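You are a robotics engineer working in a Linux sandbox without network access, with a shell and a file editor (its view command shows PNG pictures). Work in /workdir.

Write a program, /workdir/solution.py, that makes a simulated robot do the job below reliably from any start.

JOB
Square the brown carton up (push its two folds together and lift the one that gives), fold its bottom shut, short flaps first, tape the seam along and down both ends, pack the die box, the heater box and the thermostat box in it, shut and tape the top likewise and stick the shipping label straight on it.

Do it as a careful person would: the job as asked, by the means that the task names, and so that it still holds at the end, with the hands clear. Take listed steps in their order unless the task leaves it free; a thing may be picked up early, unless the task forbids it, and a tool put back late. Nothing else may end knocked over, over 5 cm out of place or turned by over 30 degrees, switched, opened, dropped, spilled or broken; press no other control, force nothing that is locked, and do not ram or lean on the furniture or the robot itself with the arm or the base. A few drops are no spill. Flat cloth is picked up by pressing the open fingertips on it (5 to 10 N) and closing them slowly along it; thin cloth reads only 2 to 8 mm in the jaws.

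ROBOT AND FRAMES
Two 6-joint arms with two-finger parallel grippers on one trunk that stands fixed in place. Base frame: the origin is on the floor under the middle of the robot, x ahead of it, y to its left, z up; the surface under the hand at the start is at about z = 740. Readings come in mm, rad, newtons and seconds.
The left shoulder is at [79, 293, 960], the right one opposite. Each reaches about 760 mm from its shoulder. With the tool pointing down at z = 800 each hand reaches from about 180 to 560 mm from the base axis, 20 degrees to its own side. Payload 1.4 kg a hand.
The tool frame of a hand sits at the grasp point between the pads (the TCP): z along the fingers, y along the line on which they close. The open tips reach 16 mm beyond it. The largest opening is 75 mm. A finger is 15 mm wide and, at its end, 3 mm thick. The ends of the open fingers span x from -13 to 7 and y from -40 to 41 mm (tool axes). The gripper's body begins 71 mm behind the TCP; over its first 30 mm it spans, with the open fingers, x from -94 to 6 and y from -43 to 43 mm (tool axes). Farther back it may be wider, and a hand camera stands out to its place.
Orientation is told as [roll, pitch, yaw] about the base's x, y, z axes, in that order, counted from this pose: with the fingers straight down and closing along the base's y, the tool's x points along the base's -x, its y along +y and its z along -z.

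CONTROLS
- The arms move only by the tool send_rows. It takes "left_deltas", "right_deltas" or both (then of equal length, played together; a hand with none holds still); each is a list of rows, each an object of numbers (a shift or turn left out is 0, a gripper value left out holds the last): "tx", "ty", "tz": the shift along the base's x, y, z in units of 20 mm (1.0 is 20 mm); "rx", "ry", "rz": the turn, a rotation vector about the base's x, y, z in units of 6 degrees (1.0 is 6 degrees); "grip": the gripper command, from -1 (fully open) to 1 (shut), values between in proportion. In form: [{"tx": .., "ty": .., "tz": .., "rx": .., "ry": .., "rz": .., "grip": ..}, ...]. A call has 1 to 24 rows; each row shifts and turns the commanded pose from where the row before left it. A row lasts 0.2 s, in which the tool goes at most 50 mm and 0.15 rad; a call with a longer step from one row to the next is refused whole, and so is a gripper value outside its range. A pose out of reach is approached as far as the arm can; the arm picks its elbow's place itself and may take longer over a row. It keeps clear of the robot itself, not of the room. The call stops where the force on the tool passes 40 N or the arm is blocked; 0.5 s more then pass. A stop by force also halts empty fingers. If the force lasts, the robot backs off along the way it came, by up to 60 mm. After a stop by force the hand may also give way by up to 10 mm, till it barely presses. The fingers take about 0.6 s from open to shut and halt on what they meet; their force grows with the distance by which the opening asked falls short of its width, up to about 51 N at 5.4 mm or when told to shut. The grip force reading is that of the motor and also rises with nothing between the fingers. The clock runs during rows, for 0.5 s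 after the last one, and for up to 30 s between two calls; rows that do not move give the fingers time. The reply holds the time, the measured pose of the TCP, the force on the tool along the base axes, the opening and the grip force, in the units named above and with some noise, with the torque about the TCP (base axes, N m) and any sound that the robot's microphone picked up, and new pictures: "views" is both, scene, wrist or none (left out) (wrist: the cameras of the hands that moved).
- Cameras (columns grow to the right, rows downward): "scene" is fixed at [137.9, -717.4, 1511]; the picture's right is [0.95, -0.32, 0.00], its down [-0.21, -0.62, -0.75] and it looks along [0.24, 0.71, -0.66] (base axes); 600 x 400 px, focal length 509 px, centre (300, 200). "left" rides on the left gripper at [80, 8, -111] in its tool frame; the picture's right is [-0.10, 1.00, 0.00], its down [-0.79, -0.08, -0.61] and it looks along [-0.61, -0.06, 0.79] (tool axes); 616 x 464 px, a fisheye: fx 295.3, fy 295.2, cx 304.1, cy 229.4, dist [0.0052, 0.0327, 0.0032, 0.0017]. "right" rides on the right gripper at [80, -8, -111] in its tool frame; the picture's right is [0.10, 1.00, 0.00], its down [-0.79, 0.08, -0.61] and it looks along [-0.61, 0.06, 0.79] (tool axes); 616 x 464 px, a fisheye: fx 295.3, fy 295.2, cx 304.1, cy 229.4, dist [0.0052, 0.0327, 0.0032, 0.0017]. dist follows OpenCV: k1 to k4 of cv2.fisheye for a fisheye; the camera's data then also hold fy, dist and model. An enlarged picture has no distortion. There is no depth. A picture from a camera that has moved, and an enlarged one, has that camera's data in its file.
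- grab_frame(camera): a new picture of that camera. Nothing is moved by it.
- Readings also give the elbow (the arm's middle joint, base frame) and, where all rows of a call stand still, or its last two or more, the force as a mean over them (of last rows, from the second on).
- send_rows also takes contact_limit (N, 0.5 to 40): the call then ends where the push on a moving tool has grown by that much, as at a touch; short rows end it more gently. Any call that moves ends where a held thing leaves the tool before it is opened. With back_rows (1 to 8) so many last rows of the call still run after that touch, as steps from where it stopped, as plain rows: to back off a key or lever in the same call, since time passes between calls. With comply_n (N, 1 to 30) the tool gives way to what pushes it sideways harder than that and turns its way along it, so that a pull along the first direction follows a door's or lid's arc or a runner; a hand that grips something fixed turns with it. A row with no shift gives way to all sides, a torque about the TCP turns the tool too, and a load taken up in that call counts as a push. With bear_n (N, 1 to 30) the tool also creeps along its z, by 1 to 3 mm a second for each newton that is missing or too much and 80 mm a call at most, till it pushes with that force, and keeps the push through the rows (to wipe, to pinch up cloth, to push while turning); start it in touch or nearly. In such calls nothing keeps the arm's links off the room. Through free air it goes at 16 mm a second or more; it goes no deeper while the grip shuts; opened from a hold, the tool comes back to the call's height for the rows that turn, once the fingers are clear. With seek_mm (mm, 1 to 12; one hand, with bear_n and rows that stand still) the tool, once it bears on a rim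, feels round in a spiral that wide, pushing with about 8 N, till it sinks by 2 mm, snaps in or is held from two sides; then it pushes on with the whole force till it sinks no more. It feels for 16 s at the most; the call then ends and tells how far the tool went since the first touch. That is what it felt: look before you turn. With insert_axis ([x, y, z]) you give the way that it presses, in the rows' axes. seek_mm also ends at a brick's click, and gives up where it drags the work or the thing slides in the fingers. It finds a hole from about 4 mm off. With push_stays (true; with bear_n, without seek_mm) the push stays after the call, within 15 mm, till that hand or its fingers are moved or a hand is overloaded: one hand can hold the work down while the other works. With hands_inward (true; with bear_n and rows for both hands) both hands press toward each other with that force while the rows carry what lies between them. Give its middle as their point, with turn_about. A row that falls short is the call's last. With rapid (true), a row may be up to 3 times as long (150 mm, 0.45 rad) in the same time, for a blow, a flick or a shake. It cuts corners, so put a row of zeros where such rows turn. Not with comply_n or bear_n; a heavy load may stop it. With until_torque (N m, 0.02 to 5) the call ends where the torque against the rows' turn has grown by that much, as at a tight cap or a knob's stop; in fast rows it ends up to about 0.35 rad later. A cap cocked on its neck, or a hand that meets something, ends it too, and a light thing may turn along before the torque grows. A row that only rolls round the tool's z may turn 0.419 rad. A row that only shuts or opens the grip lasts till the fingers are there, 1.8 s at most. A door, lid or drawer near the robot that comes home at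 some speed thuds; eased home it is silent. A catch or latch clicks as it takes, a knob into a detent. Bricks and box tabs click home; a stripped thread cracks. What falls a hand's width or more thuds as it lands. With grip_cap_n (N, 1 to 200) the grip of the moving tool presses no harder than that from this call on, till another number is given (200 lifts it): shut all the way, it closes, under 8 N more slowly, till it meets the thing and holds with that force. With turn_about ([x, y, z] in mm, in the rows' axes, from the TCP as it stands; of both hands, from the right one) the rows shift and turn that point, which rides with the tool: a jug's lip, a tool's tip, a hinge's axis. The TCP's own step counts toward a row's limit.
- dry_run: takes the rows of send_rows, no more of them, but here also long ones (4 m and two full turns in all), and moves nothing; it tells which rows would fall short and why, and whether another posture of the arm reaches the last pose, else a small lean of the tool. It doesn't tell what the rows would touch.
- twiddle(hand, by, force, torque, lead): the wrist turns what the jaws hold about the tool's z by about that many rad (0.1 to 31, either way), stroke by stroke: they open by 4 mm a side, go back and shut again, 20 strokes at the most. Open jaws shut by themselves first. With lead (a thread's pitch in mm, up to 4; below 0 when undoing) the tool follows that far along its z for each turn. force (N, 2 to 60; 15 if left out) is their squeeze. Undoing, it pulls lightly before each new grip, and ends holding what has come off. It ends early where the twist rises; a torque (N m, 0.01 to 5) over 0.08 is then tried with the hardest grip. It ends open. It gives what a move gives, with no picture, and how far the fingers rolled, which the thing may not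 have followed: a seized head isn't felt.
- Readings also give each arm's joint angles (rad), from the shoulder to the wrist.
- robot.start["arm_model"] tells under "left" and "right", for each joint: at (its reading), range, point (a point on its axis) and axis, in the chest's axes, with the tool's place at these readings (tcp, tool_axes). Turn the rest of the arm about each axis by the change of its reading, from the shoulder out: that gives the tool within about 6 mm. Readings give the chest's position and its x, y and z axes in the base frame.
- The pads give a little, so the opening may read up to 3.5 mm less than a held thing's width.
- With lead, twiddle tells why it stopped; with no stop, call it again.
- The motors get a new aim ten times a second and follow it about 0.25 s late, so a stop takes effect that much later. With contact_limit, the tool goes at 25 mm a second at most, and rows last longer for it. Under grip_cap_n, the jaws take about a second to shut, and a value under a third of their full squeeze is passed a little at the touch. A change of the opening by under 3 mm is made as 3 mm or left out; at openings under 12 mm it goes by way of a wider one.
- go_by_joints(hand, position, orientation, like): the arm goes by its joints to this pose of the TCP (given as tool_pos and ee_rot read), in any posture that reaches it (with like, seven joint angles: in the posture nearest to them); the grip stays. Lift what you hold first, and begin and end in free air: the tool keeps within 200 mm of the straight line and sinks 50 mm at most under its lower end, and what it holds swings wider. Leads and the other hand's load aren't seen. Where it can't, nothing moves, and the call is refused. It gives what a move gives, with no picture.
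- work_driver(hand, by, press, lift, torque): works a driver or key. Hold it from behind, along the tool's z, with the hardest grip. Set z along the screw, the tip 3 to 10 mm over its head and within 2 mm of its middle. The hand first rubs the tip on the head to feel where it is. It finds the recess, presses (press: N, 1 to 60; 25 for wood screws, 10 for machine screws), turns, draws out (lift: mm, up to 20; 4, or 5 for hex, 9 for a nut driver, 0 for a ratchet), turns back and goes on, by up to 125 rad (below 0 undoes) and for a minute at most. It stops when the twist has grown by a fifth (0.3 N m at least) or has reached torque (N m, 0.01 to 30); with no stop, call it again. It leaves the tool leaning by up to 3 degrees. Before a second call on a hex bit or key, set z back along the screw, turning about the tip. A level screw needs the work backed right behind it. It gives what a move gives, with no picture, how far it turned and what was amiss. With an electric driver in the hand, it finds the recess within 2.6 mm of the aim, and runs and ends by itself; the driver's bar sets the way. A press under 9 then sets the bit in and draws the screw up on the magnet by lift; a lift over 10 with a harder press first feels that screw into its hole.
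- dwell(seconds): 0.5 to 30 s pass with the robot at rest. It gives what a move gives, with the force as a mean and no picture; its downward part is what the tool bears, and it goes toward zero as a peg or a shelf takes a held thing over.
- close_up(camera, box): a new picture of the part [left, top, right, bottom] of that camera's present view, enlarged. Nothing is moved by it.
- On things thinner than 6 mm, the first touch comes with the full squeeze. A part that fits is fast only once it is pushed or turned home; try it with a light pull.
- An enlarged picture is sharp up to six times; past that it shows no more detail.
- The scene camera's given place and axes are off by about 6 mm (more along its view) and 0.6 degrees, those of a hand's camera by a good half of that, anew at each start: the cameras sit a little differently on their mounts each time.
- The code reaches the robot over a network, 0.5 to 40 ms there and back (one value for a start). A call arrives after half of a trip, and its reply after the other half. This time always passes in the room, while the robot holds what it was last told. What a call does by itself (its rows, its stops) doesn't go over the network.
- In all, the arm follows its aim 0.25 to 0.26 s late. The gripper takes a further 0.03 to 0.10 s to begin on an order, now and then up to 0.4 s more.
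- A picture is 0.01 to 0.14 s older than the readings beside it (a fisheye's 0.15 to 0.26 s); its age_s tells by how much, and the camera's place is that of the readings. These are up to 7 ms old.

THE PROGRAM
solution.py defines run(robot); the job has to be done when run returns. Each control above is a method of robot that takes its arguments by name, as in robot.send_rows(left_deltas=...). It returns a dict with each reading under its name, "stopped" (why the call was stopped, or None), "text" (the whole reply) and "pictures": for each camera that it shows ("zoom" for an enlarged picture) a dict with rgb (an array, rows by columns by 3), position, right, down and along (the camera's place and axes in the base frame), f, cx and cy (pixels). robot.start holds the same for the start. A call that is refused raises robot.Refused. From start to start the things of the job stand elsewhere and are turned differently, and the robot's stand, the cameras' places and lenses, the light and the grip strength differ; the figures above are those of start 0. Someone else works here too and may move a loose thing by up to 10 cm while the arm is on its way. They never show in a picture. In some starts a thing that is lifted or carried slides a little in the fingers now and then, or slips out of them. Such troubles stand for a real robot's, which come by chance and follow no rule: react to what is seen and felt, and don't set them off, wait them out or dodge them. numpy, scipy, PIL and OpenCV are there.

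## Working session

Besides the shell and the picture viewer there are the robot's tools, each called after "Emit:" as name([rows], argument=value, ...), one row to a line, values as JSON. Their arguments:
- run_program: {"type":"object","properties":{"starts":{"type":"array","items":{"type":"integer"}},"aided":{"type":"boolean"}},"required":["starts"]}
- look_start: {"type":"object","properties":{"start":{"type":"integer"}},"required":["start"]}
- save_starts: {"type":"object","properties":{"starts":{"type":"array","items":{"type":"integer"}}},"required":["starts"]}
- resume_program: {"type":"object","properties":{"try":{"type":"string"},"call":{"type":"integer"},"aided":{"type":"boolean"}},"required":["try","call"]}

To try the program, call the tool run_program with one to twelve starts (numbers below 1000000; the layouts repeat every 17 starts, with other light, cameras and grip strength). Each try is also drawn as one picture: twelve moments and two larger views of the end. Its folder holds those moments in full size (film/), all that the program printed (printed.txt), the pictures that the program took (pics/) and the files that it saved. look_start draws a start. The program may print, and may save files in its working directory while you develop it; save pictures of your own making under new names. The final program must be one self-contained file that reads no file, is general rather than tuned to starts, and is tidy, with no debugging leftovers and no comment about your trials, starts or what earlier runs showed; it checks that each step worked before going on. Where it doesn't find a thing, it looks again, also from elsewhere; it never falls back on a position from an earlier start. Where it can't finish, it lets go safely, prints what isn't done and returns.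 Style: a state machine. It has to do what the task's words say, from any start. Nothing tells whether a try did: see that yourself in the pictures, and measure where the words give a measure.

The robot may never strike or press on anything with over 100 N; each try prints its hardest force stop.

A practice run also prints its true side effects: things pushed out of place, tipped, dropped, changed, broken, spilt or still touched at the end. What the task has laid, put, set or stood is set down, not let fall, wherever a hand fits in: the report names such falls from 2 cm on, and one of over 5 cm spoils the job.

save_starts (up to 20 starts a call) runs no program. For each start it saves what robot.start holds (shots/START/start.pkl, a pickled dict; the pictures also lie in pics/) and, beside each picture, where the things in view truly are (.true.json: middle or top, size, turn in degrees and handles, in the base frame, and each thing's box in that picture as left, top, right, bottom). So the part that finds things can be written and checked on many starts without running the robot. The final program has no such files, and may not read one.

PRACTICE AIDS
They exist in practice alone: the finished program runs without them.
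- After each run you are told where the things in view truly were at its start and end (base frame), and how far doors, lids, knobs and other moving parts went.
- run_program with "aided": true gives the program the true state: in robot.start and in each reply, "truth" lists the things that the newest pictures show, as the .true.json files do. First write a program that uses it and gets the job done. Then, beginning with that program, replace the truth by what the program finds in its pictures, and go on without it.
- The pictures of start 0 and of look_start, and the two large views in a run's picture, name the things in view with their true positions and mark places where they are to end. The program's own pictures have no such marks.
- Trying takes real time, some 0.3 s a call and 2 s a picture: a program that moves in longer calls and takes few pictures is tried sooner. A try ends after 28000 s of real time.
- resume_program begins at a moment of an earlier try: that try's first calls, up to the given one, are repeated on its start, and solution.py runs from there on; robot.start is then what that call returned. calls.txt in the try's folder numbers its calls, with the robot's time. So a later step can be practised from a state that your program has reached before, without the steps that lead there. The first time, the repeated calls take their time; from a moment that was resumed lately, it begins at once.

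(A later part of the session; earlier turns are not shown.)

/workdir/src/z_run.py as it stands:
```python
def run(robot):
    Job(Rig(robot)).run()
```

```bash
cd /workdir && cat src/b_arm.py src/dev.py
```

```text
class Arm:
    """Kinematics of one arm, and what it takes to make its soft joints arrive.

    Joint angles are those of the motors; the true arm differs from them by offset, and is shifted as a whole."""
    UPPER, FORE, CRANK, WRIST, HAND = 264.0, math.hypot(245, 60), math.atan2(60, 245), 74.0, V(44, 0, 166.35)
    STIFFNESS = V(80, 80, 80, 10, 10, 10)
    FRICTION = V(6, 21, 19, 21, 17, 17)*1e-3
    TIPS, FINGERS, PALM, HAND_BALLS, LINKS = 8, 26, 36, 41, 16

    def __init__(self, hand, start):
        self.side = 1 if hand == LEFT else -1
        self.base = V(*start['chest position']) + V(60, 300*self.side, 0)
        self.low, self.high = np.delete(start['arm_model'][hand]['range'], 2, axis=0).T
        self.offset, self.shift = np.zeros(6), np.zeros(3)
        self.load, self.held, self.gap = None, np.zeros((0, 4)), 75.0
        self.sag, self.drag = np.zeros(6), self.FRICTION.copy()
        self.doubt = np.array([np.diag([10e-3, 0.3*f])**2 for f in self.FRICTION])

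    def rest(self, q):
        """Takes this posture as both wanted and commanded."""
        self.q = self.believed = self.seen = self.command = q
        self.lean, self.effort, self.trim = np.zeros((3, 6))

    def plane(self, azimuth):
        c, s = np.cos(azimuth)[..., None], np.sin(azimuth)[..., None]
        return c*EX + s*EY, c*EY - s*EX

    def chain(self, q):
        """Shoulder, elbow, knuckle, wrist and TCP, the tool's axes and the six joint axes."""
        q = (q + self.offset)[..., None]
        out, left = self.plane(-self.side*q[..., 0, 0])

        def link(angle):
            return np.sin(angle)*out + np.cos(angle)*EZ
        pitch = q[..., 1:4, :].sum(-2)
        shoulder = self.base + self.shift + 20*out
        elbow = shoulder + self.UPPER*link(q[..., 1, :])
        knuckle = elbow + self.FORE*link(q[..., 1, :] + q[..., 2, :] - self.CRANK)
        wrist = knuckle + self.WRIST*link(pitch)
        back = link(pitch + math.pi/2)
        z = np.sin(q[..., 4, :])*link(pitch) - self.side*np.cos(q[..., 4, :])*left
        x = np.cos(q[..., 5, :])*back - self.side*np.sin(q[..., 5, :])*cross(z, back)
        tcp = wrist + self.HAND[0]*x + self.HAND[2]*z
        axes = [-self.side*EZ + 0*z, left, left, left, -self.side*back, -self.side*z]
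        return np.stack([shoulder, elbow, knuckle, wrist, tcp], -2), np.stack([x, cross(z, x), z], -1), np.stack(axes, -2)

    def pose(self, q):
        points, R, _ = self.chain(q)
        return points[..., 4, :], R

    def solve(self, p, R):
        """Joint angles for poses of the TCP, and by how many degrees they are within reach."""
        x, z = R[..., 0], R[..., 2]
        wrist = p - R @ self.HAND - self.base - self.shift
        azimuth = np.arctan2(wrist[..., 1], wrist[..., 0])
        out, left = self.plane(azimuth)
        pitch = (np.arctan2(dot(z, out), z[..., 2]) + 1) % (2*math.pi) - 1
        back = np.cos(pitch)[..., None]*out - np.sin(pitch)[..., None]*EZ
        a, b = dot(wrist, out) - 20 - self.WRIST*np.sin(pitch), wrist[..., 2] - self.WRIST*np.cos(pitch)
        bend = np.arccos(np.clip((a*a + b*b - self.UPPER**2 - self.FORE**2)/(2*self.UPPER*self.FORE), -1, 1))
        lift = np.arctan2(a, b) - np.arctan2(self.FORE*np.sin(bend), self.UPPER + self.FORE*np.cos(bend))
        q = np.stack([-self.side*azimuth, lift, bend + self.CRANK, pitch - lift - bend - self.CRANK,
                      np.arccos(np.clip(-self.side*dot(z, left), -1, 1)),
                      -self.side*np.arctan2(dot(cross(back, x), z), dot(back, x))], -1) - self.offset
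        return q, self.margin(q) - np.maximum(0, np.hypot(a, b) - self.UPPER - self.FORE)

    def margin(self, q):
        """Degrees to the joints' ends, to the stretched elbow and to the wrist over the shoulder."""
        lift, bend, pitch = q[..., 1], q[..., 2] - self.CRANK, q[..., 1:4].sum(-1)
        reach = 20 + self.UPPER*np.sin(lift) + self.FORE*np.sin(lift + bend) + self.WRIST*np.sin(pitch)
        ends = np.degrees(np.minimum(q - self.low, self.high - q).min(-1))
        return np.minimum(np.minimum(ends, np.degrees(bend) - 15), (reach - 90)/3)

    def levers(self, q, point):
        """How a point of the tool moves with each joint."""
        points, R, axes = self.chain(q)
        return cross(axes, points[4] + R @ point - np.vstack([self.base, points[[0, 1, 2, 3, 3]]]))

    def windup(self, q, force, point):
        """How far the joints must be wound up to bear the load and exert this force at a point of the tool."""
        torque = self.levers(q, point) @ force
        if self.load is not None:
            torque = torque + self.load[0]*self.levers(q, self.load[1])[:, 2]
        return torque/1000/self.STIFFNESS

    def aim(self, q, effort):
        """The posture to command so that the joints come to q."""
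        self.lean = np.clip(self.lean + (q - self.believed)/0.004, -1, 1)
        self.q = self.believed = q
        self.effort = effort
        self.command = np.clip(q + self.sag + self.lean*self.drag + effort, self.low + 0.01, self.high - 0.01)
        self.command[2] = max(self.command[2], self.CRANK + 0.1)
        return self.command

    def observe(self, q):
        """In free air: learns each joint's sag and friction (a Kalman filter) from where it came to rest."""
        moved, wound = q - self.seen, self.command - q - self.effort
        for j in range(6):
            P = self.doubt[j] + np.diag([2e-3 + 0.01*min(1.0, norm(moved)), 3e-4])**2
            if abs(self.lean[j]) > 0.95 and moved[j]*self.lean[j] > 0.006:
                H = V(1, np.sign(self.lean[j]))
                gain = P @ H/(H @ P @ H + 4e-3**2)
                step = gain*np.clip(wound[j] - self.sag[j] - H[1]*self.drag[j], -0.04, 0.04)
                self.sag[j] += step[0]
                self.drag[j] = np.clip(self.drag[j] + step[1], 0.4*self.FRICTION[j], 2*self.FRICTION[j])
                P = P - np.outer(gain, H @ P)
            self.doubt[j] = P
        self.sag = np.clip(self.sag, wound - 1.2*self.drag, wound + 1.2*self.drag)
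        self.lean = np.clip((wound - self.sag)/self.drag, -1, 1)
        self.believed = self.seen = q

    def steer(self, q, normals, point, gain):
        """In touch: winds the joints up against the error that lies across these directions."""
        error = self.q - q
        if len(normals):
            N = self.levers(self.q, point) @ np.array(normals).T
            give = N/self.STIFFNESS[:, None]
            error = error - give @ np.linalg.solve(N.T @ give, N.T @ error)
        self.trim = self.trim + gain*error

    def spheres(self, q, gap=None):
        """Centres and radii of balls that cover the arm, the hand and what it holds; the fingertips come first."""
        half = (self.gap if gap is None else gap)/2
        fingers = [(x, s*(half + r - 1), z, r) for z, xs, r in (
            (12, (-3, 2), 4), (-2, (-11, 0), 6), (-18, (-22, -2), 8), (-35, (-38, -21, -4), 10), (-53, (-72, -50, -28, -7), 13))
            for x in xs for s in (-1, 1)]
        body = [(x, y, -84, 14) for x in (-80, -56, -32, -8) for y in (-29, 29)] + [(-80, 0, -84, 14), (-8, 0, -84, 14)]
        rest = [(-44, 0, -115, 31), (-44, 0, -145, 33), (20, 0, -115, 10), (50, 0, -120, 10), (90, 0, -121, 20)]
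        local = np.vstack([fingers + body + rest, self.held])
        points, R, axes = self.chain(q)
        shoulder, elbow, knuckle, wrist, tcp = (points[..., k, :] for k in range(5))
        crank = elbow + 60*unit(cross(knuckle - elbow, axes[..., 2, :]))
        out, up = self.side*axes[..., 4, :], (knuckle - wrist)/self.WRIST
        links = [wrist, wrist + 45*out] + [wrist + 74*out + 18*(a*up + b*axes[..., 3, :]) for a in (-1, 1) for b in (-1, 1)]
        links += [knuckle + s*(crank - knuckle) for s in (0, 0.25, 0.5, 0.75, 1)]
        links += [elbow + s*(shoulder - elbow) for s in (0, 0.25, 0.5, 0.75, 1)]
        centres = np.concatenate([tcp[..., None, :] + local[:, :3] @ np.swapaxes(R, -1, -2), np.stack(links, -2)], -2)
        return centres, np.concatenate([local[:, 3], [38, 34, 16, 16, 16, 16, 42, 38, 38, 45, 50, 48, 40, 40, 40, 45]])


class Goal:
    """Where a point of the tool is to go, with the tool's axes and the opening; any push means that it touches."""

    def __init__(self, at=None, R=None, gap=None, push=None, point=TIP, q=None):
        self.at, self.R, self.gap, self.point, self.q = at, R, gap, point, q
        self.touch = push is not None
        self.push = push if self.touch else np.zeros(3)


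class Rig:
    """Both arms: turns goals into rows and keeps the readings."""

    def __init__(self, robot):
        self.robot, self.now, self.heard = robot, robot.start, ''
        self.arm, self.nominal = ({h: Arm(h, robot.start) for h in HANDS} for _ in range(2))
        self.sent, self.adrift = {}, set()
        for h in HANDS:
            self.rest(h)

    def rest(self, h):
        self.arm[h].rest(self.joints(h))
        self.sent[h] = self.reading(h)

    def realign(self):
        """After a stop the commanded pose isn't known for sure; a move by the joints, in free air, sets it anew."""
        for h in sorted(self.adrift):
            self.adrift.remove(h)
            p, R = self.sent[h]
            self.call('go_by_joints', hand=h, position=p.tolist(), orientation=Rotation.from_matrix(R @ DOWN).as_euler('xyz').tolist(),
                      like=list(self.now[h + '_joint angles']))
            self.arm[h].observe(self.joints(h))

    def call(self, name, **arguments):
        try:
            reply = getattr(self.robot, name)(**arguments)
        except self.robot.Refused as why:
            raise Trouble(f'the robot refused: {why}') from why
        if 'left_tool_pos' in reply:
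            self.now = reply
        self.heard += ''.join(line for line in reply['text'].split('\n') if line.startswith('heard'))
        return reply

    def reading(self, h):
        return V(*self.now[h + '_tool_pos']), Rotation.from_euler('xyz', self.now[h + '_ee_rot']).as_matrix() @ DOWN

    def joints(self, h):
        return self.nominal[h].solve(*self.reading(h))[0]

    def pose(self, h):
        return self.arm[h].pose(self.joints(h))

    def where(self, h, point=TIP):
        p, R = self.pose(h)
        return p + R @ point

    def wanted(self, h, point=TIP):
        p, R = self.arm[h].pose(self.arm[h].q)
        return p + R @ point, R

    def lag(self, h, point=TIP):
        return self.where(h, point) - self.wanted(h, point)[0]

    def force(self, h):
        return V(*self.now[h + '_contact_force'])

    def gap(self, h):
        return self.now[h + '_finger_gap']

    def leg(self, h, goal, speed, turn):
        """Number of rows to a goal, and the joints as a function of the share of the way."""
        arm = self.arm[h]
        q0, (p0, R0) = arm.q, self.wanted(h, goal.point)
        if goal.q is not None:
            p, R = arm.pose(q0 + np.linspace(0, 1, 6)[:, None]*(goal.q - q0))
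            way = np.linalg.norm(np.diff(p + R @ goal.point, axis=0), axis=1).max()*5
            swing = max(norm(log_rot(b @ a.T)) for a, b in zip(R, R[1:]))*5
            return max(way/speed, math.degrees(max(swing, np.abs(goal.q - q0).max()/1.5))/turn)/0.2, lambda s: q0 + s*(goal.q - q0)
        shift = np.zeros(3) if goal.at is None else goal.at - p0
        swing = np.zeros(3) if goal.R is None else log_rot(goal.R @ R0.T)

        def joints(s):
            R = exp_rot(s*swing) @ R0
            q, margin = arm.solve(p0 + s*shift - R @ goal.point, R)
            self.margin = min(self.margin, margin)
            return np.clip(q, arm.low + 0.02, arm.high - 0.02)
        return max(norm(shift)/speed, math.degrees(norm(swing))/turn)/0.2, joints

    def move(self, speed=230, turn=40, hold=0, settle=0, cap=None, **ways):
        """Moves the named hands through their goals, in step; with settle, till they are that near (mm)."""
        ways = {h: w if isinstance(w, list) else [w] for h, w in ways.items() if w}
        rows = {h: [] for h in ways}
        self.margin = 90.0
        last = max(map(len, ways.values())) - 1
        for k in range(last + 1):
            goals = {h: w[min(k, len(w) - 1)] for h, w in ways.items()}
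            legs = {h: self.leg(h, g, speed, turn) for h, g in goals.items()}
            length = max(leg[0] for leg in legs.values())
            head, tail = [0.5]*int(k == 0 and length > 1.5), [0.6, 0.25]*(k == last)
            steps = head + [1.0]*max(k < last, math.ceil(length - sum(head + tail) - 0.05)) + tail
            effort = {h: self.arm[h].effort for h in ways}
            for h, g in goals.items():
                self.arm[h].trim = self.arm[h].trim*g.touch
            for s in np.cumsum(steps)/sum(steps):
                aims = {}
                for h, g in goals.items():
                    arm, q = self.arm[h], legs[h][1](s)
                    wound = (1 - s)*effort[h] + s*(arm.windup(q, g.push, g.point) + arm.trim)
                    aims[h] = self.nominal[h].pose(arm.aim(q, wound))
                self.add_rows(rows, aims, goals)
        self.send({h: r + [{'tx': 0.0}]*hold for h, r in rows.items()}, **({'grip_cap_n': cap} if cap else {}))
        free = [h for h, g in goals.items() if not g.touch]
        for h in goals:
            if h in free and h not in self.adrift:
                self.arm[h].observe(self.joints(h))
            self.arm[h].seen = self.joints(h)
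        for _ in range(3*bool(settle)):
            off = {h: Goal(point=goals[h].point) for h in free if norm(self.lag(h, goals[h].point)) > settle}
            if off:
                self.move(**off)

    def steer(self, h, normals=(), point=TIP, gain=0.6):
        self.arm[h].steer(self.joints(h), normals, point, gain)

    def add_rows(self, rows, aims, goals):
        steps = {h: np.concatenate([(p - self.sent[h][0])/20, np.degrees(log_rot(R @ self.sent[h][1].T))/6])
                 for h, (p, R) in aims.items()}
        parts = math.ceil(max(max(norm(s[:3])/2.48, norm(s[3:])/1.42, 1e-6) for s in steps.values()))
        for h, step in steps.items():
            row = dict(zip(('tx', 'ty', 'tz', 'rx', 'ry', 'rz'), map(float, step/parts)))
            if goals[h].gap is not None:
                row['grip'] = float(np.clip(1 - goals[h].gap/37.5, -1, 1))
            rows[h] += [row]*parts
            self.sent[h] = aims[h]

    def send(self, rows, **options):
        for i in range(0, len(next(iter(rows.values()))), 24):
            reply = self.call('send_rows', **{h + '_deltas': r[i:i + 24] for h, r in rows.items()}, **options)
            for h in HANDS:
                self.arm[h].gap = self.gap(h)
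            if reply['stopped'] or 'out of reach' in reply['text']:
                for h in rows:
                    self.rest(h)
                self.adrift |= set(rows)
                raise Trouble(f"the {' and '.join(rows)} hand was stopped: {reply['stopped'] or 'out of reach'}")


np.set_printoptions(precision=1, suppress=True, linewidth=200)
import pickle, base64, time, zlib, io, traceback, collections
NAMES={'tape gun':'red tape gun','label feeder':'shipping label'}
import sys; DEV0=sys._getframe().f_lineno
MAXT=3; RESUME=None; STOP='done'; LOG=[]
def log(*a):
    LOG.append(' '.join(str(x) for x in a)); open('log.txt','w').write('\n'.join(LOG)+'\n')
def caller(skip=()):
    return '<'.join(f'{f.name}:{f.lineno}' for f in traceback.extract_stack()[:-2][::-1] if f.name not in ('go','move','<lambda>','call','send','run','travel','approach','glances','step','logged','both','<listcomp>')+skip and f.lineno<DEV0 and 'solution' in f.filename)[:44]
class DevRig(Rig):
    def __init__(s, robot):
        s.T = {}; s.newest = {}; s.n = 0; s.pics=3
        s.note(robot.start); Rig.__init__(s, robot)
    def note(s, r):
        if r.get('truth') and r.get('pictures'):
            s.newest = {t['name'].replace('brown carton ', ''): t for t in r['truth']}; s.T.update(s.newest)
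    def call(s, name, **kw):
        s.n += 1
        r = Rig.call(s, name, **kw); s.note(r)
        extra = [l for l in r['text'].split('\n') if l and not l.startswith(('left_','right_','clock','chest','left joints','right joints','truth','stops so far'))]
        if extra and name=='send_rows': log(f'[{s.n}] TEXT', extra)
        if r.get('pictures'): log(f'[{s.n}] pic#{SHOT[0]+1}', kw.get('camera'), s.truth())
        return r
    def truth(s):
        o=[]
        for n,t in s.newest.items():
            if n=='brown carton': o.append(f"C{t['centre']}y{t['yaw']:.0f}t{t['tilt']}".replace('.0','').replace(' ',''))
            elif 'now' in t and (abs(t['now'])>2) and n not in ('back wall','right wall'): o.append(''.join(w[0] if w!='back' else 'k' for w in n.split()[:2])+f"={t['now']:.0f}")
        return ' '.join(sorted(o))
    def realign(s):
        if s.adrift: log('   REALIGN',s.adrift)
        Rig.realign(s)
    def move(s, **kw):
        try: Rig.move(s, **kw)
        finally:
            o = f"[{s.n}] t{s.now['clock']:.0f} {caller()}"+(f' MARGIN{s.margin:.0f}' if s.margin<2 else '')
            for h in HANDS:
                if kw.get(h):
                    g=kw[h][-1] if isinstance(kw[h],list) else kw[h]
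                    p, R = s.pose(h); pc, Rc = s.wanted(h,g.point)
                    o += f" | {h[0]} {s.where(h,g.point).round()} e{s.where(h,g.point)-pc} r{np.degrees(norm(log_rot(R@Rc.T))):.0f} F{V(*s.now[h+'_contact_force']).round()} g{s.gap(h):.0f}"
            snap=SNAP and any(k in o for k in SNAP)
            log(o.replace('. ',' ').replace('.]',']').replace('  ',' ').replace('  ',' '))
            if snap and sys.exc_info()[0] is None: JOB[0].sight.take('scene',JOB[0].carton.place+CORNERS*V(150,150,130)+130*EZ)
SNAP=()
def true_state(T,name,thing):
    if name=='carton':
        if 'left wall' in T and 'right wall' in T:
            a,b=V(*T['left wall']['centre']),V(*T['right wall']['centre']); return V(*((a+b)/2)[:2],heading(b-a))
        if 'back wall' in T and 'brown carton' in T:
            a,b=V(*T['back wall']['centre']),V(*T['brown carton']['centre']); return V(*((a+b)/2)[:2],T['brown carton']['yaw'])
    elif NAMES.get(name,name) in T:
        k=T[NAMES.get(name,name)]; return V(*k['centre'][:2],k['yaw'])
JOB=[None]; SHOT=[0]
def dump(name,*what):
    job=JOB[0]; step=job.__dict__.pop('step',None); f=io.BytesIO(); Pk(f).dump((job,*what)); open(name,'wb').write(zlib.compress(f.getvalue()))
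    if step: job.step=step
class DevSight(Sight):
    def view(s,camera,picture,*a,**k):
        if JOB[0]: SHOT[0]+=1; dump(f'sv_{SHOT[0]:03d}.pkl',camera,k)
        return Sight0.view(s,camera,picture,*a,**k)
    def err(s,name):
        t=s.things[name]; y=true_state(s.rig.newest,name,t)
        return f'{name} x={t.x.round()} err='+('?' if y is None else f'{V(*(t.x[:2]-y[:2]),wrap(t.x[2]-y[2],t.period))}')
    def locate(s,name,*a,**k):
        d=Sight0.locate(s,name,*a,**k); log('   LOCATE',s.err(name)); return d
    def recheck(s,name,*a,**k):
        try: return Sight0.recheck(s,name,*a,**k)
        finally: log('   RECHECK',s.err(name),LASTFIT[0])
    def check_hold(s,h,form,origin,axes,*a):
        r=Sight0.check_hold(s,h,form,origin,axes,*a); R=s.rig.pose(h)[1]
        n=JOB[0].held[h][0] if h in JOB[0].held else 'label'; t=s.rig.newest.get(NAMES.get(n,n)); c=V(0,0,29) if 'gun' in n else form[0].centre
        log('   HOLD',n,r and f'{R.T@(r[0]-origin)}{R.T@np.degrees(log_rot(r[1]@axes.T))}',LASTFIT[0],t and f"true y{t['yaw']} t{t['tilt']}"+''.join(f" | {o+a@c-V(*t['centre'])} y{heading(a[:,0]):.0f} t{np.degrees(np.arccos(a[2,2])):.0f}" for o,a in [(origin,axes)]+[r]*bool(r))); return r
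    def shows(s,*a):
        r=Sight0.shows(s,*a); log('   SHOWS',round(r,2)); r<0.9 and log('TROUBLE shows'); return r
LASTFIT=['']; Fit0=Fit
class Fit(Fit0):
    def __init__(f,*a,**k):
        Fit0.__init__(f,*a,**k); LASTFIT[0]=f'm{f.match:.2f} s{f.sight:.2f} n{f.matched:.0f}'
Sight0=Sight; Sight=DevSight
class Pk(pickle.Pickler):
    def persistent_id(s,o):
        if isinstance(o,type) and globals().get(o.__name__) is o and (o is Form or o.__module__==Pk.__module__): return o.__name__
        if o is ROBOT: return 'ROBOT'
        if o is Block.RING: return 'RING'
        if o is CORNERS: return 'CORNERS'
        if isinstance(o,np.ndarray) and o.size>20000: return 'NONE'
class Up(pickle.Unpickler):
    def persistent_load(s,n): return Block.RING if n=='RING' else None if n=='NONE' else globals()[n]
def patch(job): pass
def run(robot):
    global ROBOT; ROBOT=robot
    if RESUME:
        job,state=Up(io.BytesIO(zlib.decompress(base64.b64decode(RESUME)))).load()
        job.sight.wide.grey=np.zeros((400,600)); [t.__dict__.setdefault('forms',[]) for t in job.things.values()]; patch(job)
    else:
        job=Job(DevRig(robot)); state='survey'
    step=job.step; JOB[0]=job
    def logged(state):
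        dump(f'ck_{job.rig.n:04d}_{state}.pkl',state)
        log(f'=== {state} call {job.rig.n} t{job.rig.now["clock"]:.0f}')
        if state==STOP or sum(l.startswith('TROUBLE') for l in LOG)>=MAXT: return 'done'
        try: return step(state)
        except Trouble as why:
            log('TROUBLE',why,[f'{f.name}:{f.lineno}' for f in traceback.extract_tb(why.__traceback__)][2:]); raise
    job.step=logged
    try: job.run(state)
    finally: print(f'calls {job.rig.n} t {job.rig.now["clock"]:.0f}')
```

```bash
cd /workdir && cat src/c_things.py src/d_space.py; cat tools/sub.py tools/lg.sh tools/l.sh; cat /tmp/x1.py
```

```text
# ---------------------------------------------------------------- the things

class Block:
    """A box, or a cylinder about its third axis; its paint tells how it looks."""
    RING = np.array([(cosd(a), sind(a), z) for a in range(0, 360, 18) for z in (-1, 1)])

    def __init__(self, centre, size, paint=None, axes=np.eye(3), hull=CORNERS):
        self.centre, self.half, self.paint, self.axes, self.hull = V(*centre), V(*size)/2, paint, axes, hull

    def corners(self):
        return self.centre + (self.hull*self.half) @ self.axes.T

    def placed(self, p, R):
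        return Block(p + R @ self.centre, 2*self.half, self.paint, R @ self.axes, self.hull)

    def distance(self, points):
        d = np.abs((points - self.centre) @ self.axes)
        if self.hull is self.RING:
            d[..., 0], d[..., 1] = np.hypot(d[..., 0], d[..., 1]), 0
        d = d - self.half
        return np.linalg.norm(np.maximum(d, 0), axis=-1) + np.minimum(d.max(-1), 0)


class Thing:
    """Something that rests on the table. Its state x is its place, its heading and what else may vary, each with a doubt.

    Its form is a list of blocks; where that is in doubt, forms lists those it may have. It looks the same after a turn by period;
    enough is the share of its edges that a picture has to show."""

    def __init__(self, form, period=360, enough=0.5, doubt=(15, 15, 10), weight=2.4):
        self.form, self.forms, self.period, self.enough, self.weight = form, [], period, enough, weight
        self.doubt, self.x, self.raised = V(*doubt), np.zeros(len(doubt)), 0.0

    @property
    def place(self):
        return on_table(self.x)

    @property
    def axes(self):
        return rz(self.x[2])

    def adopt(self, x):
        self.x = x

    def blocks(self, x=None):
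        x = self.x if x is None else x
        return [part.placed(on_table(x) + self.raised*EZ, rz(x[2])) for part in self.form]

    def corners(self, x=None):
        return np.vstack([block.corners() for block in self.blocks(x)])

    def balls(self):
        """Centres and radii of balls that fill it, in its own axes."""
        found = []
        for part in self.form:
            radius = min(part.half.min(), 15)
            if radius > 5:
                points = grid(*(np.linspace(radius - half, half - radius, math.ceil(half/radius - 0.3)) for half in part.half))
                points = part.centre + points @ part.axes.T
                found += [(*p, radius + 2) for p in points[part.distance(points) < 5 - radius]]
        return np.array(found).reshape(-1, 4)


class Held(Thing):
    """Something in the fingers, with its origin and axes as they should be; x is its shift and turn in the tool's axes."""

    def __init__(self, form, origin, axes, tcp, R, doubt):
        super().__init__(form, doubt=doubt)
        self.frames = origin, axes, tcp, R

    def pose(self, x):
        origin, axes, tcp, R = self.frames
        turn = exp_rot(R @ np.radians(x[3:]))
        return tcp + R @ x[:3] + turn @ (origin - tcp), turn @ axes

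    def blocks(self, x=None):
        return [part.placed(*self.pose(self.x if x is None else x)) for part in self.form]


class Form(collections.namedtuple('Form', 'lying lower_shut flaps')):
    """The carton lies or stands, and its lower end is shut or not; flaps are the upper ones' angles: short -x, +x, long -y, +y."""
    OPEN, SHUT = (0,)*4, (90,)*4

    def folded(self, angle, *flaps):
        return self._replace(flaps=tuple(angle if k in flaps else old for k, old in enumerate(self.flaps)))


class Carton(Thing):
    """The carton. x also holds the angle between its walls, and how far the upper flaps are off the angles of its form.

    Where it lies, the upper flaps are those at its own -y."""
    LONG, SHORT, WALL, FLAP, CARD = 200.0, 140.0, 101.0, 70.0, 4.0
    CREASES = 47, 47, 51, 51

    def __init__(self):
        super().__init__(Form(True, False, Form.OPEN), 180, 0.4, (15, 15, 10, 0, 0, 0, 0, 0))
        self.x[3] = 2.0

    def adopt(self, x):
        self.x = x*(np.arange(len(x)) < 4)

    def middle(self, x=None):
        """The middle of the walls."""
        x = self.x if x is None else x
        if self.form.lying:
            return on_table(x) + (self.CARD + self.SHORT/2*abs(sind(x[3])))*EZ
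        return on_table(x) + (52 if self.form.lower_shut else 121)*EZ

    @property
    def top(self):
        return self.middle() + 53*EZ

    @property
    def flat(self):
        return self.form.lying and self.x[3] < 15

    def reach(self):
        """Half its length and half its width on the table."""
        return V(170 if self.flat else 104, 121 if self.form.lying else 74)

    def crease(self, flap):
        """The middle of an upper flap's crease, and the way from there across the standing carton."""
        inward = (1, -1)[flap % 2]*toward(self.x[2] + self.x[3]*(flap > 1))
        return self.middle() - ((self.LONG, self.SHORT)[flap > 1] + self.CARD)/2*inward + self.CREASES[flap]*EZ, inward

    def blocks(self, x=None):
        x = self.x if x is None else x
        slant, parts = toward(x[3]), []
        for k, (along, width, across, depth) in enumerate([(slant, self.SHORT, EX, self.LONG)]*2 + [(EX, self.LONG, slant, self.SHORT)]*2):
            side = (-1, 1)[k % 2]
            out = cross(along, EZ)*side*(1 if k < 2 else -1)
            middle = side*depth/2*across + self.CARD/2*out
            parts.append(Block(middle, (width + 4, self.CARD, self.WALL), 'card', np.column_stack([along, out, EZ])))
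            upper = self.form.flaps[k] + x[4 + k]*(0 if self.form.flaps == Form.SHUT else 2 if 30 < self.form.flaps[k] < 70 else 1)
            for end, angle in ((1, upper), (-1, 90*self.form.lower_shut)):
                flap = cosd(angle)*end*EZ - sind(angle)*out
                parts.append(Block(middle + self.CREASES[k]*end*EZ + self.FLAP/2*flap, (width - 5, self.CARD, self.FLAP), 'card',
                                   np.column_stack([along, cross(flap, along), flap])))
        R = rz(x[2]) @ rot(EX, 90) if self.form.lying else rz(x[2])
        return [part.placed(self.middle(x), R) for part in parts]


BOXES = {'heater box': [Block((0, 0, 18), (115, 46, 36)), Block((0, 0, 36), (115, 46, 0.1), 'pale'),
                        Block((0, 0, 36), (96, 30, 0.1), 'ink')],
         'die box': [Block((0, 0, 20), (110, 52, 40), 'green')], 'thermostat box': [Block((0, 0, 19), (62, 46, 38), 'orange')]}
GUN = [Block((-86.7, -18.5, 29), (127, 20, 29), 'red'), Block((36.4, 9.2, 29), (106, 106, 48), 'orange', hull=Block.RING),
       Block((36.4, 9.2, 54), (74, 74, 1), 'hub', hull=Block.RING), Block((141, -50, 29), (25, 25, 52), 'dark', hull=Block.RING),
       Block((100, -35, 29), (80, 30, 48), None, rz(-20))]
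TAPE = [GUN[1], Block((141, -50, 29), (25, 25, 48), 'orange', hull=Block.RING), Block((116, -30, 29), (83, 1, 48), 'orange', rz(-47))]
FEEDER = [Block((0, 30.3, 36.5), (119, 109, 73), 'dark'), Block((0, 0, 75), (76, 114, 0.2), 'white')]
LABEL = [Block((0, 0, 0), (76, 114, 0.2), 'white')]
SHEET = [Block((0, 0, 0), (420, 306, 1)), Block((101, -95, 1), (97, 68, 1), 'card'),
         Block((-97, -101, 1), (92, 70, 1), 'card', hull=Block.RING), Block((-45, 0, 1), (84, 62, 1), 'card', hull=Block.RING)]
LEAFLET = [part.placed(V(0, -20, 132), rot(EX, 60)) for part in SHEET]
FINGER = np.array([(6, 0, 16), (6, 3, 16), (-7, 0, 16), (6, 0, -10), (-18, 0, -10), (6, 8, -10)], float)


def things_of_the_job():
    things = {'carton': Carton(), 'label feeder': Thing(FEEDER), 'tape gun': Thing(GUN)}
    return things | {name: Thing(form, 180, 0.65, weight=1.5) for name, form in reversed(BOXES.items())}


# ---------------------------------------------------------------- free space

class Space:
    """Plans the arms' ways among the things that are known."""

    def __init__(self, rig):
        self.rig, self.arm, self.things = rig, rig.arm, {}
        chest = V(*rig.now['chest position'])
        self.body = [Block(chest - 400*EZ, (392, 1100, 600)), Block(chest - 260*EZ, (216, 1000, 600))]
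        self.room_parts = [Block((500, 0, TABLE - 200), (2000, 3000, 400))]
        self.random = np.random.default_rng(0)

    def blocks(self, without=()):
        return [block for name, thing in self.things.items() if name not in without for block in thing.blocks()]

    def distance(self, points, without=()):
        """From each point to the nearest thing."""
        return np.min([block.distance(points) for block in self.blocks(without)], 0)

    def clearance(self, h, q, gap=None, without=(), touching=(), tips=True):
        """Least distance from an arm in these postures to the things, the table and the robot's body.

        The things without are left out; those that it is touching don't count for the fingers, nor does anything for loose tips."""
        centres, radii = self.arm[h].spheres(q, gap)
        parts = [(self.body, slice(7 - Arm.LINKS)), (self.blocks([*without, *touching]) + self.room_parts, slice(0 if tips else Arm.TIPS, None)),
                 ([block for name in touching for block in self.things[name].blocks()], slice(Arm.FINGERS, None))]
        return np.min([(block.distance(centres[..., balls, :]) - radii[balls]).min(-1) for blocks, balls in parts for block in blocks], 0)

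    def apart(self, left, right, gaps=(None, None)):
        """Least distance between the arms in these postures."""
        (a, ra), (b, rb) = self.arm[LEFT].spheres(left, gaps[0]), self.arm[RIGHT].spheres(right, gaps[1])
        square = dot(a, a)[..., :, None] + dot(b, b)[..., None, :] - 2*a @ np.swapaxes(b, -1, -2)
        return (np.sqrt(np.maximum(square, 0)) - ra[:, None] - rb).min((-1, -2))

    def room(self, moving, gap=None):
        """Clearance of the moving arms, also from each other."""
        q = {h: moving.get(h, self.arm[h].q) for h in HANDS}
        least = self.apart(q[LEFT], q[RIGHT]) - 25
        for h in moving:
            least = np.minimum(least, self.clearance(h, q[h]))
        return least

    def free(self, start, end, need):
        """Is the straight way by the joints clear? Near its ends less room will do."""
        n = 2 + int(max(np.abs(end[h] - start[h]).max() for h in end)/0.05)
        s = np.linspace(0, 1, n)
        room = self.room({h: start[h] + s[:, None]*(end[h] - start[h]) for h in end})
        steps = np.arange(n)
        return bool((room >= np.minimum(need, np.minimum(room[0] + 3*steps, room[-1] + 3*steps[::-1]) - 2)).all())

    def route(self, h, end):
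        """Postures that lead one arm to a posture."""
        arm = self.arm[h]
        start = arm.q
        for need in (25, 12):
            if self.free({h: start}, {h: end}, need):
                return [end]
            share = self.random.uniform(size=(600, 1))
            vias = start + share*(end - start) + self.random.normal(size=(600, 6))*0.35*self.random.uniform(0.3, 1.5, (600, 1))
            vias = vias[arm.margin(vias) > 10]
            vias = vias[self.room({h: vias}) > need + 10]
            vias = sorted(vias, key=lambda q: norm(q - start) + norm(q - end))[:80]
            first, second = [], []
            for via in vias:
                there, onward = self.free({h: start}, {h: via}, need), self.free({h: via}, {h: end}, need)
                if there and onward:
                    return [via, end]
                first += [via]*there
                second += [via]*onward
            pairs = sorted(((a, b) for a in first[:12] for b in second[:12]), key=lambda pair: norm(pair[0] - pair[1]))
            for a, b in pairs[:40]:
                if self.free({h: a}, {h: b}, need):
                    return [a, b, end]
        return None

    def travel(self, gaps={}, **ends):
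        """Takes the named arms to these postures: together if that is clear, else one by one."""
        ends = {h: q for h, q in ends.items() if np.abs(q - self.arm[h].q).max() > 0.005 or h in gaps}
        if ends and self.free({h: self.arm[h].q for h in ends}, ends, 25):
            return self.rig.move(**{h: Goal(q=q, gap=gaps.get(h)) for h, q in ends.items()})
        while ends:
            for h in ends:
                way = self.route(h, ends[h]) if self.room({h: ends[h]}) > -15 else None
                if way is not None:
                    self.rig.move(**{h: [Goal(q=q, gap=gaps.get(h)) for q in way]})
                    del ends[h]
                    break
            else:
                raise Trouble(f"no free way for the {' or '.join(ends)} arm")

    def rate(self, h, at, R, point=TIP, **how):
        """How well poses are reached: the lesser of the joints' margin (degrees) and the clearance (mm)."""
        q, margin = self.arm[h].solve(at - R @ point, R)
        return np.minimum(margin, self.clearance(h, q, **how) + 5)

    def approach(self, **goals):
        """Takes the named hands to goals in free air."""
        self.travel({h: goal.gap for h, goal in goals.items() if goal.gap is not None},
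                    **{h: self.posture(h, goal.at, goal.R, goal.point) for h, goal in goals.items()})

    def posture(self, h, at, R, point=TIP):
        q, margin = self.arm[h].solve(at - R @ point, R)
        if margin < -5:
            raise Trouble(f'out of reach for the {h} arm')
        return q

    def hiding(self, h, q, eye, points):
        """The share of these points that an arm hides from a camera."""
        centres, radii = self.arm[h].spheres(q)
        sight, offset = unit(points - eye), centres - eye
        along = offset @ sight.T
        hit = (dot(offset, offset)[..., None] - along**2 < (radii[:, None] + 8)**2) & (along < np.linalg.norm(points - eye, axis=1))
        return hit.any(-2).mean(-1)

    def make_way(self, eye, points, hands=HANDS, berth=0):
        """Takes the arms out of a camera's sight of these points, and at least a berth away from them."""
        ends = {}
        for h in hands:
            arm = self.arm[h]
            turns = (0, 20) if h == LEFT else (-100, -80, -60, -40, -20, 0, 20)
            q = np.radians([(turn, lift, bend, np.clip(pitch - lift - bend, -70, 70), 90, 0) for turn in turns
                            for lift in (-40, -20, 0, 20) for bend in (60, 80, 100, 120) for pitch in (120, 160)])
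            q[:, 5] = np.clip(arm.q[5], -0.8, 0.8)
            q = np.vstack([arm.q, q])
            near = np.linalg.norm((arm.spheres(q)[0] - points.mean(0))*FLAT, axis=-1).min(1) < berth
            cost = np.abs(q - arm.q).max(1) + 12*self.hiding(h, q, eye, points) + 10*near
            ends[h] = q[np.argmin(cost + 20*((self.room({h: q}) < 30) | (arm.margin(q) < 8)))]
        self.travel(**ends)
def sub(f,*pairs):
    f='/workdir/src/'+f; s=open(f).read()
    for a,b in pairs:
        assert s.count(a)==1,(a,s.count(a)); s=s.replace(a,b)
    open(f,'w').write(s)
#!/bin/bash
# lg.sh runs/NNN_startS : states, troubles, sightings
grep -E "^===|TROUBLE|LOCATE|RECHECK|HOLD|SHOWS|TEXT|MARGIN|REALIGN" $1/log.txt | sed -e 's/\. */ /g' -e 's/  */ /g' | cut -c1-${2:-170}
#!/bin/bash
# l.sh RUN FROM TO [width]: compact log between two call numbers
awk -v a=$2 -v b=$3 '/^\[[0-9]+\]/{n=substr($1,2)+0} n>=a && n<=b' runs/$1*/log.txt | sed -E -e 's/<[a-z_]+:[0-9]+//g' -e 's/ +/ /g' -e 's/\[ /[/g' -e 's/([0-9])\.[0-9]+/\1/g' -e 's/\. / /g' -e 's/\.\]/]/g' -e 's/-0([] ])/0\1/g' | cut -c1-${4:-190} | uniq
def patch(job):
    c=job.carton; c.form=Form(False,True,Form.OPEN); c.forms=[]; c.x[3]=92; c.x[4:]=0; c.doubt[3:]=4,3,3,3,3
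    job.visits=collections.Counter(); job.folded=0; job.taped=0; job.packing_place=V(372,-80)
```

```bash
cd /workdir && cat src/f_sight.py; cat mk.sh; cat tools/sv.py
```

```text
class Sight:
    """The cameras. They find the things, and their own errors and those of the arms.

    bias: the scene camera's shift and turn, then for each arm its joints' offsets, its shift and that of its camera."""
    REGION = V(150, -700), V(900, 480)
    FIRST = {LEFT: 6, RIGHT: 18}

    def __init__(self, rig, space):
        self.rig, self.space, self.things = rig, space, things_of_the_job()
        self.white = {camera: white_of(picture) for camera, picture in rig.now['pictures'].items()}
        root = np.diag([6, 6, 8, 0.01, 0.01, 0.01] + 2*[0.01, 0.012, 0.012, 0.05, 0.035, 0.035, 4, 4, 3, 4, 3, 5])
        for h, k in self.FIRST.items():
            root[k + 6:k + 9, k:k + 6] = -rig.arm[h].levers(rig.joints(h), TCP).T @ root[k:k + 6, k:k + 6]
        self.prior = self.bias, self.spread = np.zeros(len(root)), root @ root.T
        self.views = [self.view(camera, rig.now['pictures'][camera], True) for camera in ('scene', *HANDS)]
        self.wide = self.views[0]

    def view(self, camera, picture, check_mount=False, bare=None):
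        view = View(picture, self.white[camera], len(self.bias))
        if camera == 'scene':
            view.gain[:, :6] = np.eye(6)
        else:
            arm, q, k = self.rig.nominal[camera], self.rig.joints(camera), self.FIRST[camera]
            view.pivot, R = arm.pose(q)
            view.gain[:3, k + 9:k + 12] = R
            if check_mount:
                self.check_mount(view, R, self.rig.gap(camera))
            view.gain[:, k:k + 9] = np.block([[arm.levers(q, TCP).T, np.eye(3)], [arm.chain(q)[2].T, np.zeros((3, 3))]])
            view.doubt = V(1.3, 1.3, 1.3, 0.006, 0.006, 0.006)
        view.error = view.gain @ self.bias
        for h in HANDS:
            centres, radii = self.rig.arm[h].spheres(self.rig.joints(h))
            shown = np.ones(len(radii), bool)
            shown[Arm.HAND_BALLS:-Arm.LINKS] = h != bare
            shown[Arm.PALM:Arm.HAND_BALLS] = shown[-Arm.LINKS:] = h != camera
            view.hide(centres[shown], radii[shown] + 3)
        return view

    def check_mount(self, view, R, gap):
        """Learns how a hand's camera sits from where it shows the open fingers."""
        fingers = Thing([Block(view.pivot + R @ (side*gap/2*EY) - TABLE*EZ, (2, 2*side, 2), 'dark', R, FINGER) for side in (-1, 1)])
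        fingers.doubt, view.doubt = np.zeros(3), V(0.5, 0.5, 0.5, 0, 0, 0)
        fit = Fit([view], [fingers], *self.prior, (10, 6, 3, 2, 1.5))
        if fit.match > 0.55:
            self.bias, self.prior = self.bias + fit.bias - self.prior[0], (fit.bias, fit.spread)

    def take(self, camera, points=None, **how):
        """A new picture; of the scene camera, enlarged round these points. What the hands hold is left out, but for a bare one."""
        if camera == 'scene' and points is not None:
            uv, size = self.wide.project(points, self.bias[:6]), V(*self.wide.grey.shape[::-1])
            half = np.clip(((np.ptp(uv, axis=0) + 70)/size).max(), 0.25, 1)*size/2
            middle = np.clip((uv.min(0) + uv.max(0))/2, half, size - half)
            if half[0] < 0.42*size[0]:
                box = [round(v) for v in (*middle - half, *middle + half)]
                return self.view(camera, self.rig.call('close_up', camera=camera, box=box)['pictures']['zoom'], **how)
        return self.view(camera, self.rig.call('grab_frame', camera=camera)['pictures'][camera], **how)

    def search(self, view, name, low, high):
        """Seeks a thing between two corners of the table, and notes where and in which form it is."""
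        thing, found = self.things[name], []
        before = thing.form
        for thing.form in thing.forms or [before]:
            view.error = view.gain @ self.bias
            starts = likely_states(view, thing, low, high, self.space.blocks([name]))
            for state, score in [start for start in starts if start[1] > 0.25] + [(thing.x, 0.5)]*(name in self.space.things):
                fit = Fit([view], [thing], self.bias, self.spread, (14, 8, 5, 3, 3), [state])
                if fit.match > 0.72 and fit.sight > thing.enough:
                    found.append((fit.match + 0.4*score + 0.2*fit.sight, thing.form, fit.states[0]))
        view.error, thing.form = view.gain @ self.bias, before
        if found:
            _, thing.form, state = max(found, key=lambda option: option[0])
            thing.adopt(state)
            self.space.things[name] = thing
        return bool(found)

    def calibrate(self, views, known, reach, trust):
        """Fits all the known things at once, and learns the errors from that."""
        things = list(self.space.things.values())
        fit = things and Fit(views, things, *known, reach, trust=trust, guess=self.bias)
        if not fit or fit.match < 0.7 or fit.matched < 25:
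            return False
        self.bias, self.spread = fit.bias, fit.spread
        for h, k in self.FIRST.items():
            self.rig.arm[h].offset, self.rig.arm[h].shift = fit.bias[k:k + 6], fit.bias[k + 6:k + 9]
        for thing, state in zip(things, fit.states):
            thing.adopt(state)
        return True

    def gather(self, view):
        """Learns from a view, and seeks in it what is still missing."""
        if view.doubt.any() and not self.calibrate([view], (self.bias, 2*self.spread), (35, 25, 15, 8, 5), 8):
            return
        self.views.append(view)
        for name, thing in self.things.items():
            fit = name in self.space.things and Fit([view], [thing], self.bias, self.spread, (6, 3))
            if not fit or fit.match < 0.6 and fit.sight > thing.enough:
                self.search(view, name, *self.REGION)
        self.calibrate(self.views, self.prior, (6, 3), 1)

    def survey(self):
        """Finds all the things, from the scene camera and from postures of the hands all over the table."""
        first, self.views = self.views, []
        self.gather(first[0])
        table = np.array([(x, y, TABLE) for x in (250, 400, 550) for y in range(-450, 301, 150)])
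        self.space.make_way(self.wide.eye, table)
        self.gather(self.take('scene'))
        for view in first[1:]:
            self.gather(view)
        for look in (((400, 200, 890, 0, 10), (330, -170, 860, 30, 0)), ((380, -10, 860, 30, 10), (400, -450, 890, 0, 10)),
                     ((440, -60, 870, 20, 35), (330, -400, 860, -20, 20)), ((300, 220, 900, -10, 0), (400, -230, 860, 25, 30))):
            self.space.travel(**{h: self.space.posture(h, V(x, y, z), rot(EX, -roll*self.rig.arm[h].side) @ rot(EY, -pitch) @ DOWN)
                                 for h, (x, y, z, roll, pitch) in zip(HANDS, look)})
            for h in HANDS:
                self.gather(self.take(h, check_mount=True))
        for x, y in ((230, 130), (240, 300), (560, 250), (600, 20), (420, 380), (280, -480), (500, -560), (260, -200)):
            h = LEFT if y > -100 else RIGHT
            if len(self.space.things) < len(self.things) and self.peek(h, V(x, y, TABLE + 60), 1):
                self.gather(self.take(h))
        missing = [name for name in self.things if name not in self.space.things]
        if missing:
            raise Trouble(f"can't find the {' and the '.join(missing)}")
        if not self.calibrate(self.views, self.prior, (4, 3, 3), 1):
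            raise Trouble("the pictures don't agree")
        self.turn_by_slots(self.things['carton'])
        self.find_leaflet()

    def find_leaflet(self):
        """The leaflet stands at the back and faces the robot; it is known by its drawings."""
        leaflet = Thing(LEAFLET, 90)
        leaflet.x[2] = -90
        leaflet.x, score = max((likely_states(view, leaflet, *self.REGION, self.space.blocks())[0] for view in self.views),
                               key=lambda found: found[1])
        if score > 0.45:
            self.space.things['leaflet'] = leaflet

    def turn_by_slots(self, carton):
        """The flat carton's heading runs from its short upper panel to its long one; the slots lie between them."""
        def darkness(side):
            lines = np.array([[(side*(u - 30), side*v, 10) for v in (*range(-112, -60, 6), *range(64, 116, 6))] for u in range(-8, 9)])
            total = 0
            for view in self.views:
                uv = view.project(carton.place + lines @ carton.axes.T)
                shade = (np.log(sample(view.grey, uv) + 0.05)*sample(view.whole, uv).min(0)).sum(1)
                total += np.median(shade) - shade.min()
            return total
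        carton.x[2] = wrap(carton.x[2] + 180*(darkness(-1) > darkness(1)))

    def peek(self, h, target, side):
        """Points a hand's camera at a place, from one side or the other."""
        arm = self.rig.arm[h]
        poses = [rz(heading(target - arm.base) + turn) @ rot(EX, roll) @ rot(EY, -pitch) @ DOWN
                 for pitch in (5, 20, 35, 50) for roll in (0, 20*side) for turn in (0, 35*side)]
        q, margin = (np.array(part) for part in zip(*(arm.solve(target - far*R[:, 2], R) for far in (170, 230) for R in poses)))
        worth = np.minimum(np.minimum(margin, self.space.room({h: q})), 20) - 0.1*np.arange(len(q))
        if worth.max() > 0:
            self.space.travel(**{h: q[np.argmax(worth)]})
        return worth.max() > 0

    def glances(self, points, camera, free):
        """Ever more laborious views of these points; only the free hands are moved for them."""
        if camera:
            yield self.take(camera)
        uv = self.wide.project(points, self.bias[:6])
        if ((uv > 0) & (uv < self.wide.grey.shape[::-1])).all(1).mean() > 0.6:
            if sum(self.space.hiding(h, self.rig.joints(h), self.wide.eye, points) for h in HANDS) < 0.3 or not free:
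                yield self.take('scene', points)
            if free:
                self.space.make_way(self.wide.eye, points, free)
                yield self.take('scene', points)
        middle = points.mean(0)
        for h in sorted(free, key=lambda h: norm(middle - self.rig.arm[h].base)):
            for side in (1, -1):
                if self.peek(h, middle, side):
                    yield self.take(h)

    def locate(self, name, camera=None, free=HANDS):
        """Finds a thing again; this hand's camera is tried first. Returns the view that shows it."""
        thing = self.things[name]
        before = thing.corners()
        for view in self.glances(before, camera, free):
            if self.search(view, name, thing.x[:2] - 150, thing.x[:2] + 150):
                return view
        self.space.make_way(self.wide.eye, before, free)
        view = self.take('scene')
        expect(self.search(view, name, *self.REGION), f"can't find the {name}")
        return view

    def check_hold(self, h, form, origin, axes, doubt, *cameras):
        """Where the thing in a hand truly is: its origin and axes, given as they should be; None if it doesn't show there."""
        thing = Held(form, origin, axes, *self.rig.pose(h), doubt)
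        fit = Fit([self.take(camera, thing.corners(), bare=h) for camera in cameras], [thing], self.bias, self.spread)
        return thing.pose(fit.states[0]) if fit.match > 0.5 and fit.matched > 12 else None

    def shows(self, view, paint, points):
        """The share of those of these points in sight that have this paint."""
        uv = view.project(points)[None]
        seen = sample(view.whole, uv) > 0.9
        expect(seen.mean() > 0.5, 'the view is blocked')
        return float((sample(view.paint(paint), uv)[seen] > 0.4).mean())

    def recheck(self, name, *cameras, tolerance=14):
        """A last look before a thing is touched: is it still where it was?"""
        thing = self.things[name]
        views, fits = [self.take(camera, thing.corners()) for camera in cameras], []
        for thing.form in thing.forms or [thing.form]:
            fits.append((Fit(views, [thing], self.bias, self.spread, (18, 10, 6, 3, 3), trust=2), thing.form))
        fit, thing.form = max(fits, key=lambda option: option[0].match)
        expect(fit.match > 0.55 or fit.sight < 0.1, f'the {name} is no longer where it was')
        if fit.matched > 25:
            before = thing.x
            thing.adopt(fit.states[0])
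            expect(norm((thing.x - before)[:3]) < tolerance, f'the {name} has moved')
        return fit


#!/bin/bash
# ./mk.sh [dev|final] ; CK=glob STOP=state X=extra.py
cd /workdir
cat src/[a-y]_*.py > solution.py
if [ "$1" = final ]; then cat src/z_run.py >> solution.py; else
cat src/dev.py >> solution.py
[ -n "$X" ] && cat $X >> solution.py
[ -n "$PY" ] && echo "$PY" >> solution.py
[ -n "$STOP" ] && echo "STOP='$STOP'" >> solution.py
if [ -n "$CK" ]; then f=$(ls $CK); echo "RESUME = '$(base64 -w0 $f)'" >> solution.py; echo $f; fi
fi
python3 -m py_compile solution.py
# exec this; then job,view=shot('runs/064_start7',k); draw(view,blocks,out)
import glob, json, os
from PIL import Image
exec(''.join(open(f).read() for f in sorted(glob.glob('/workdir/src/[a-y]_*.py')))+open('/workdir/src/dev.py').read())
ROBOT=None
def pic(f):
    d=json.load(open(f[:-4]+'.json')); d['rgb']=np.array(Image.open(f).convert('RGB')); return d
def unpack(f):
    r=Up(io.BytesIO(zlib.decompress(open(f,'rb').read()))).load(); r[0].sight.wide.grey=np.zeros((400,600)); return r
def files(d): return [f for f in sorted(glob.glob(d+'/pics/*.png')) if not os.path.basename(f).startswith('000')]
def shot(d,k):
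    job,cam,kw=unpack(f'{d}/sv_{k:03d}.pkl'); F=files(d); n=len(glob.glob(d+'/sv_*.pkl')); f=F[len(F)-n+k-1]
    return job,Sight0.view(job.sight,cam,pic(f),**kw)
def draw(view,blocks,out=None,paint=None):
    im=np.clip(view.rgb*170,0,255) if paint is None else np.dstack([np.clip(view.paint(paint),0,1)*255]*3)
    im=(im*(0.55+0.45*view.whole[...,None])).astype(np.uint8).copy()
    o=view.outline(blocks) if blocks else None
    if o is not None:
        a,b,sh,n,p=o; uv=view.project(np.vstack([k.corners() for k in blocks])); at=uv[a]+sh[:,None]*(uv[b]-uv[a])
        off,clear,sight=view.edges(at,n,p,5)
        for q,f,c,s in zip(at,off,clear,sight): cv2.circle(im,(round(q[0]),round(q[1])),1,(0,255,0) if c>0.3 and abs(f)<2.5 else (255,0,0) if s else (0,120,255),-1)
    if out: Image.fromarray(im).save(out)
    return im
def sheet(ims,out='/tmp/m.png',cols=3,w=520):
    ims=[cv2.resize(i,(w,w*2//3),interpolation=cv2.INTER_AREA) for i in ims]; ims+=[0*ims[0]]*(-len(ims)%cols)
    Image.fromarray(np.vstack([np.hstack(ims[i:i+cols]) for i in range(0,len(ims),cols)])).save(out)
def log(*a): pass
```

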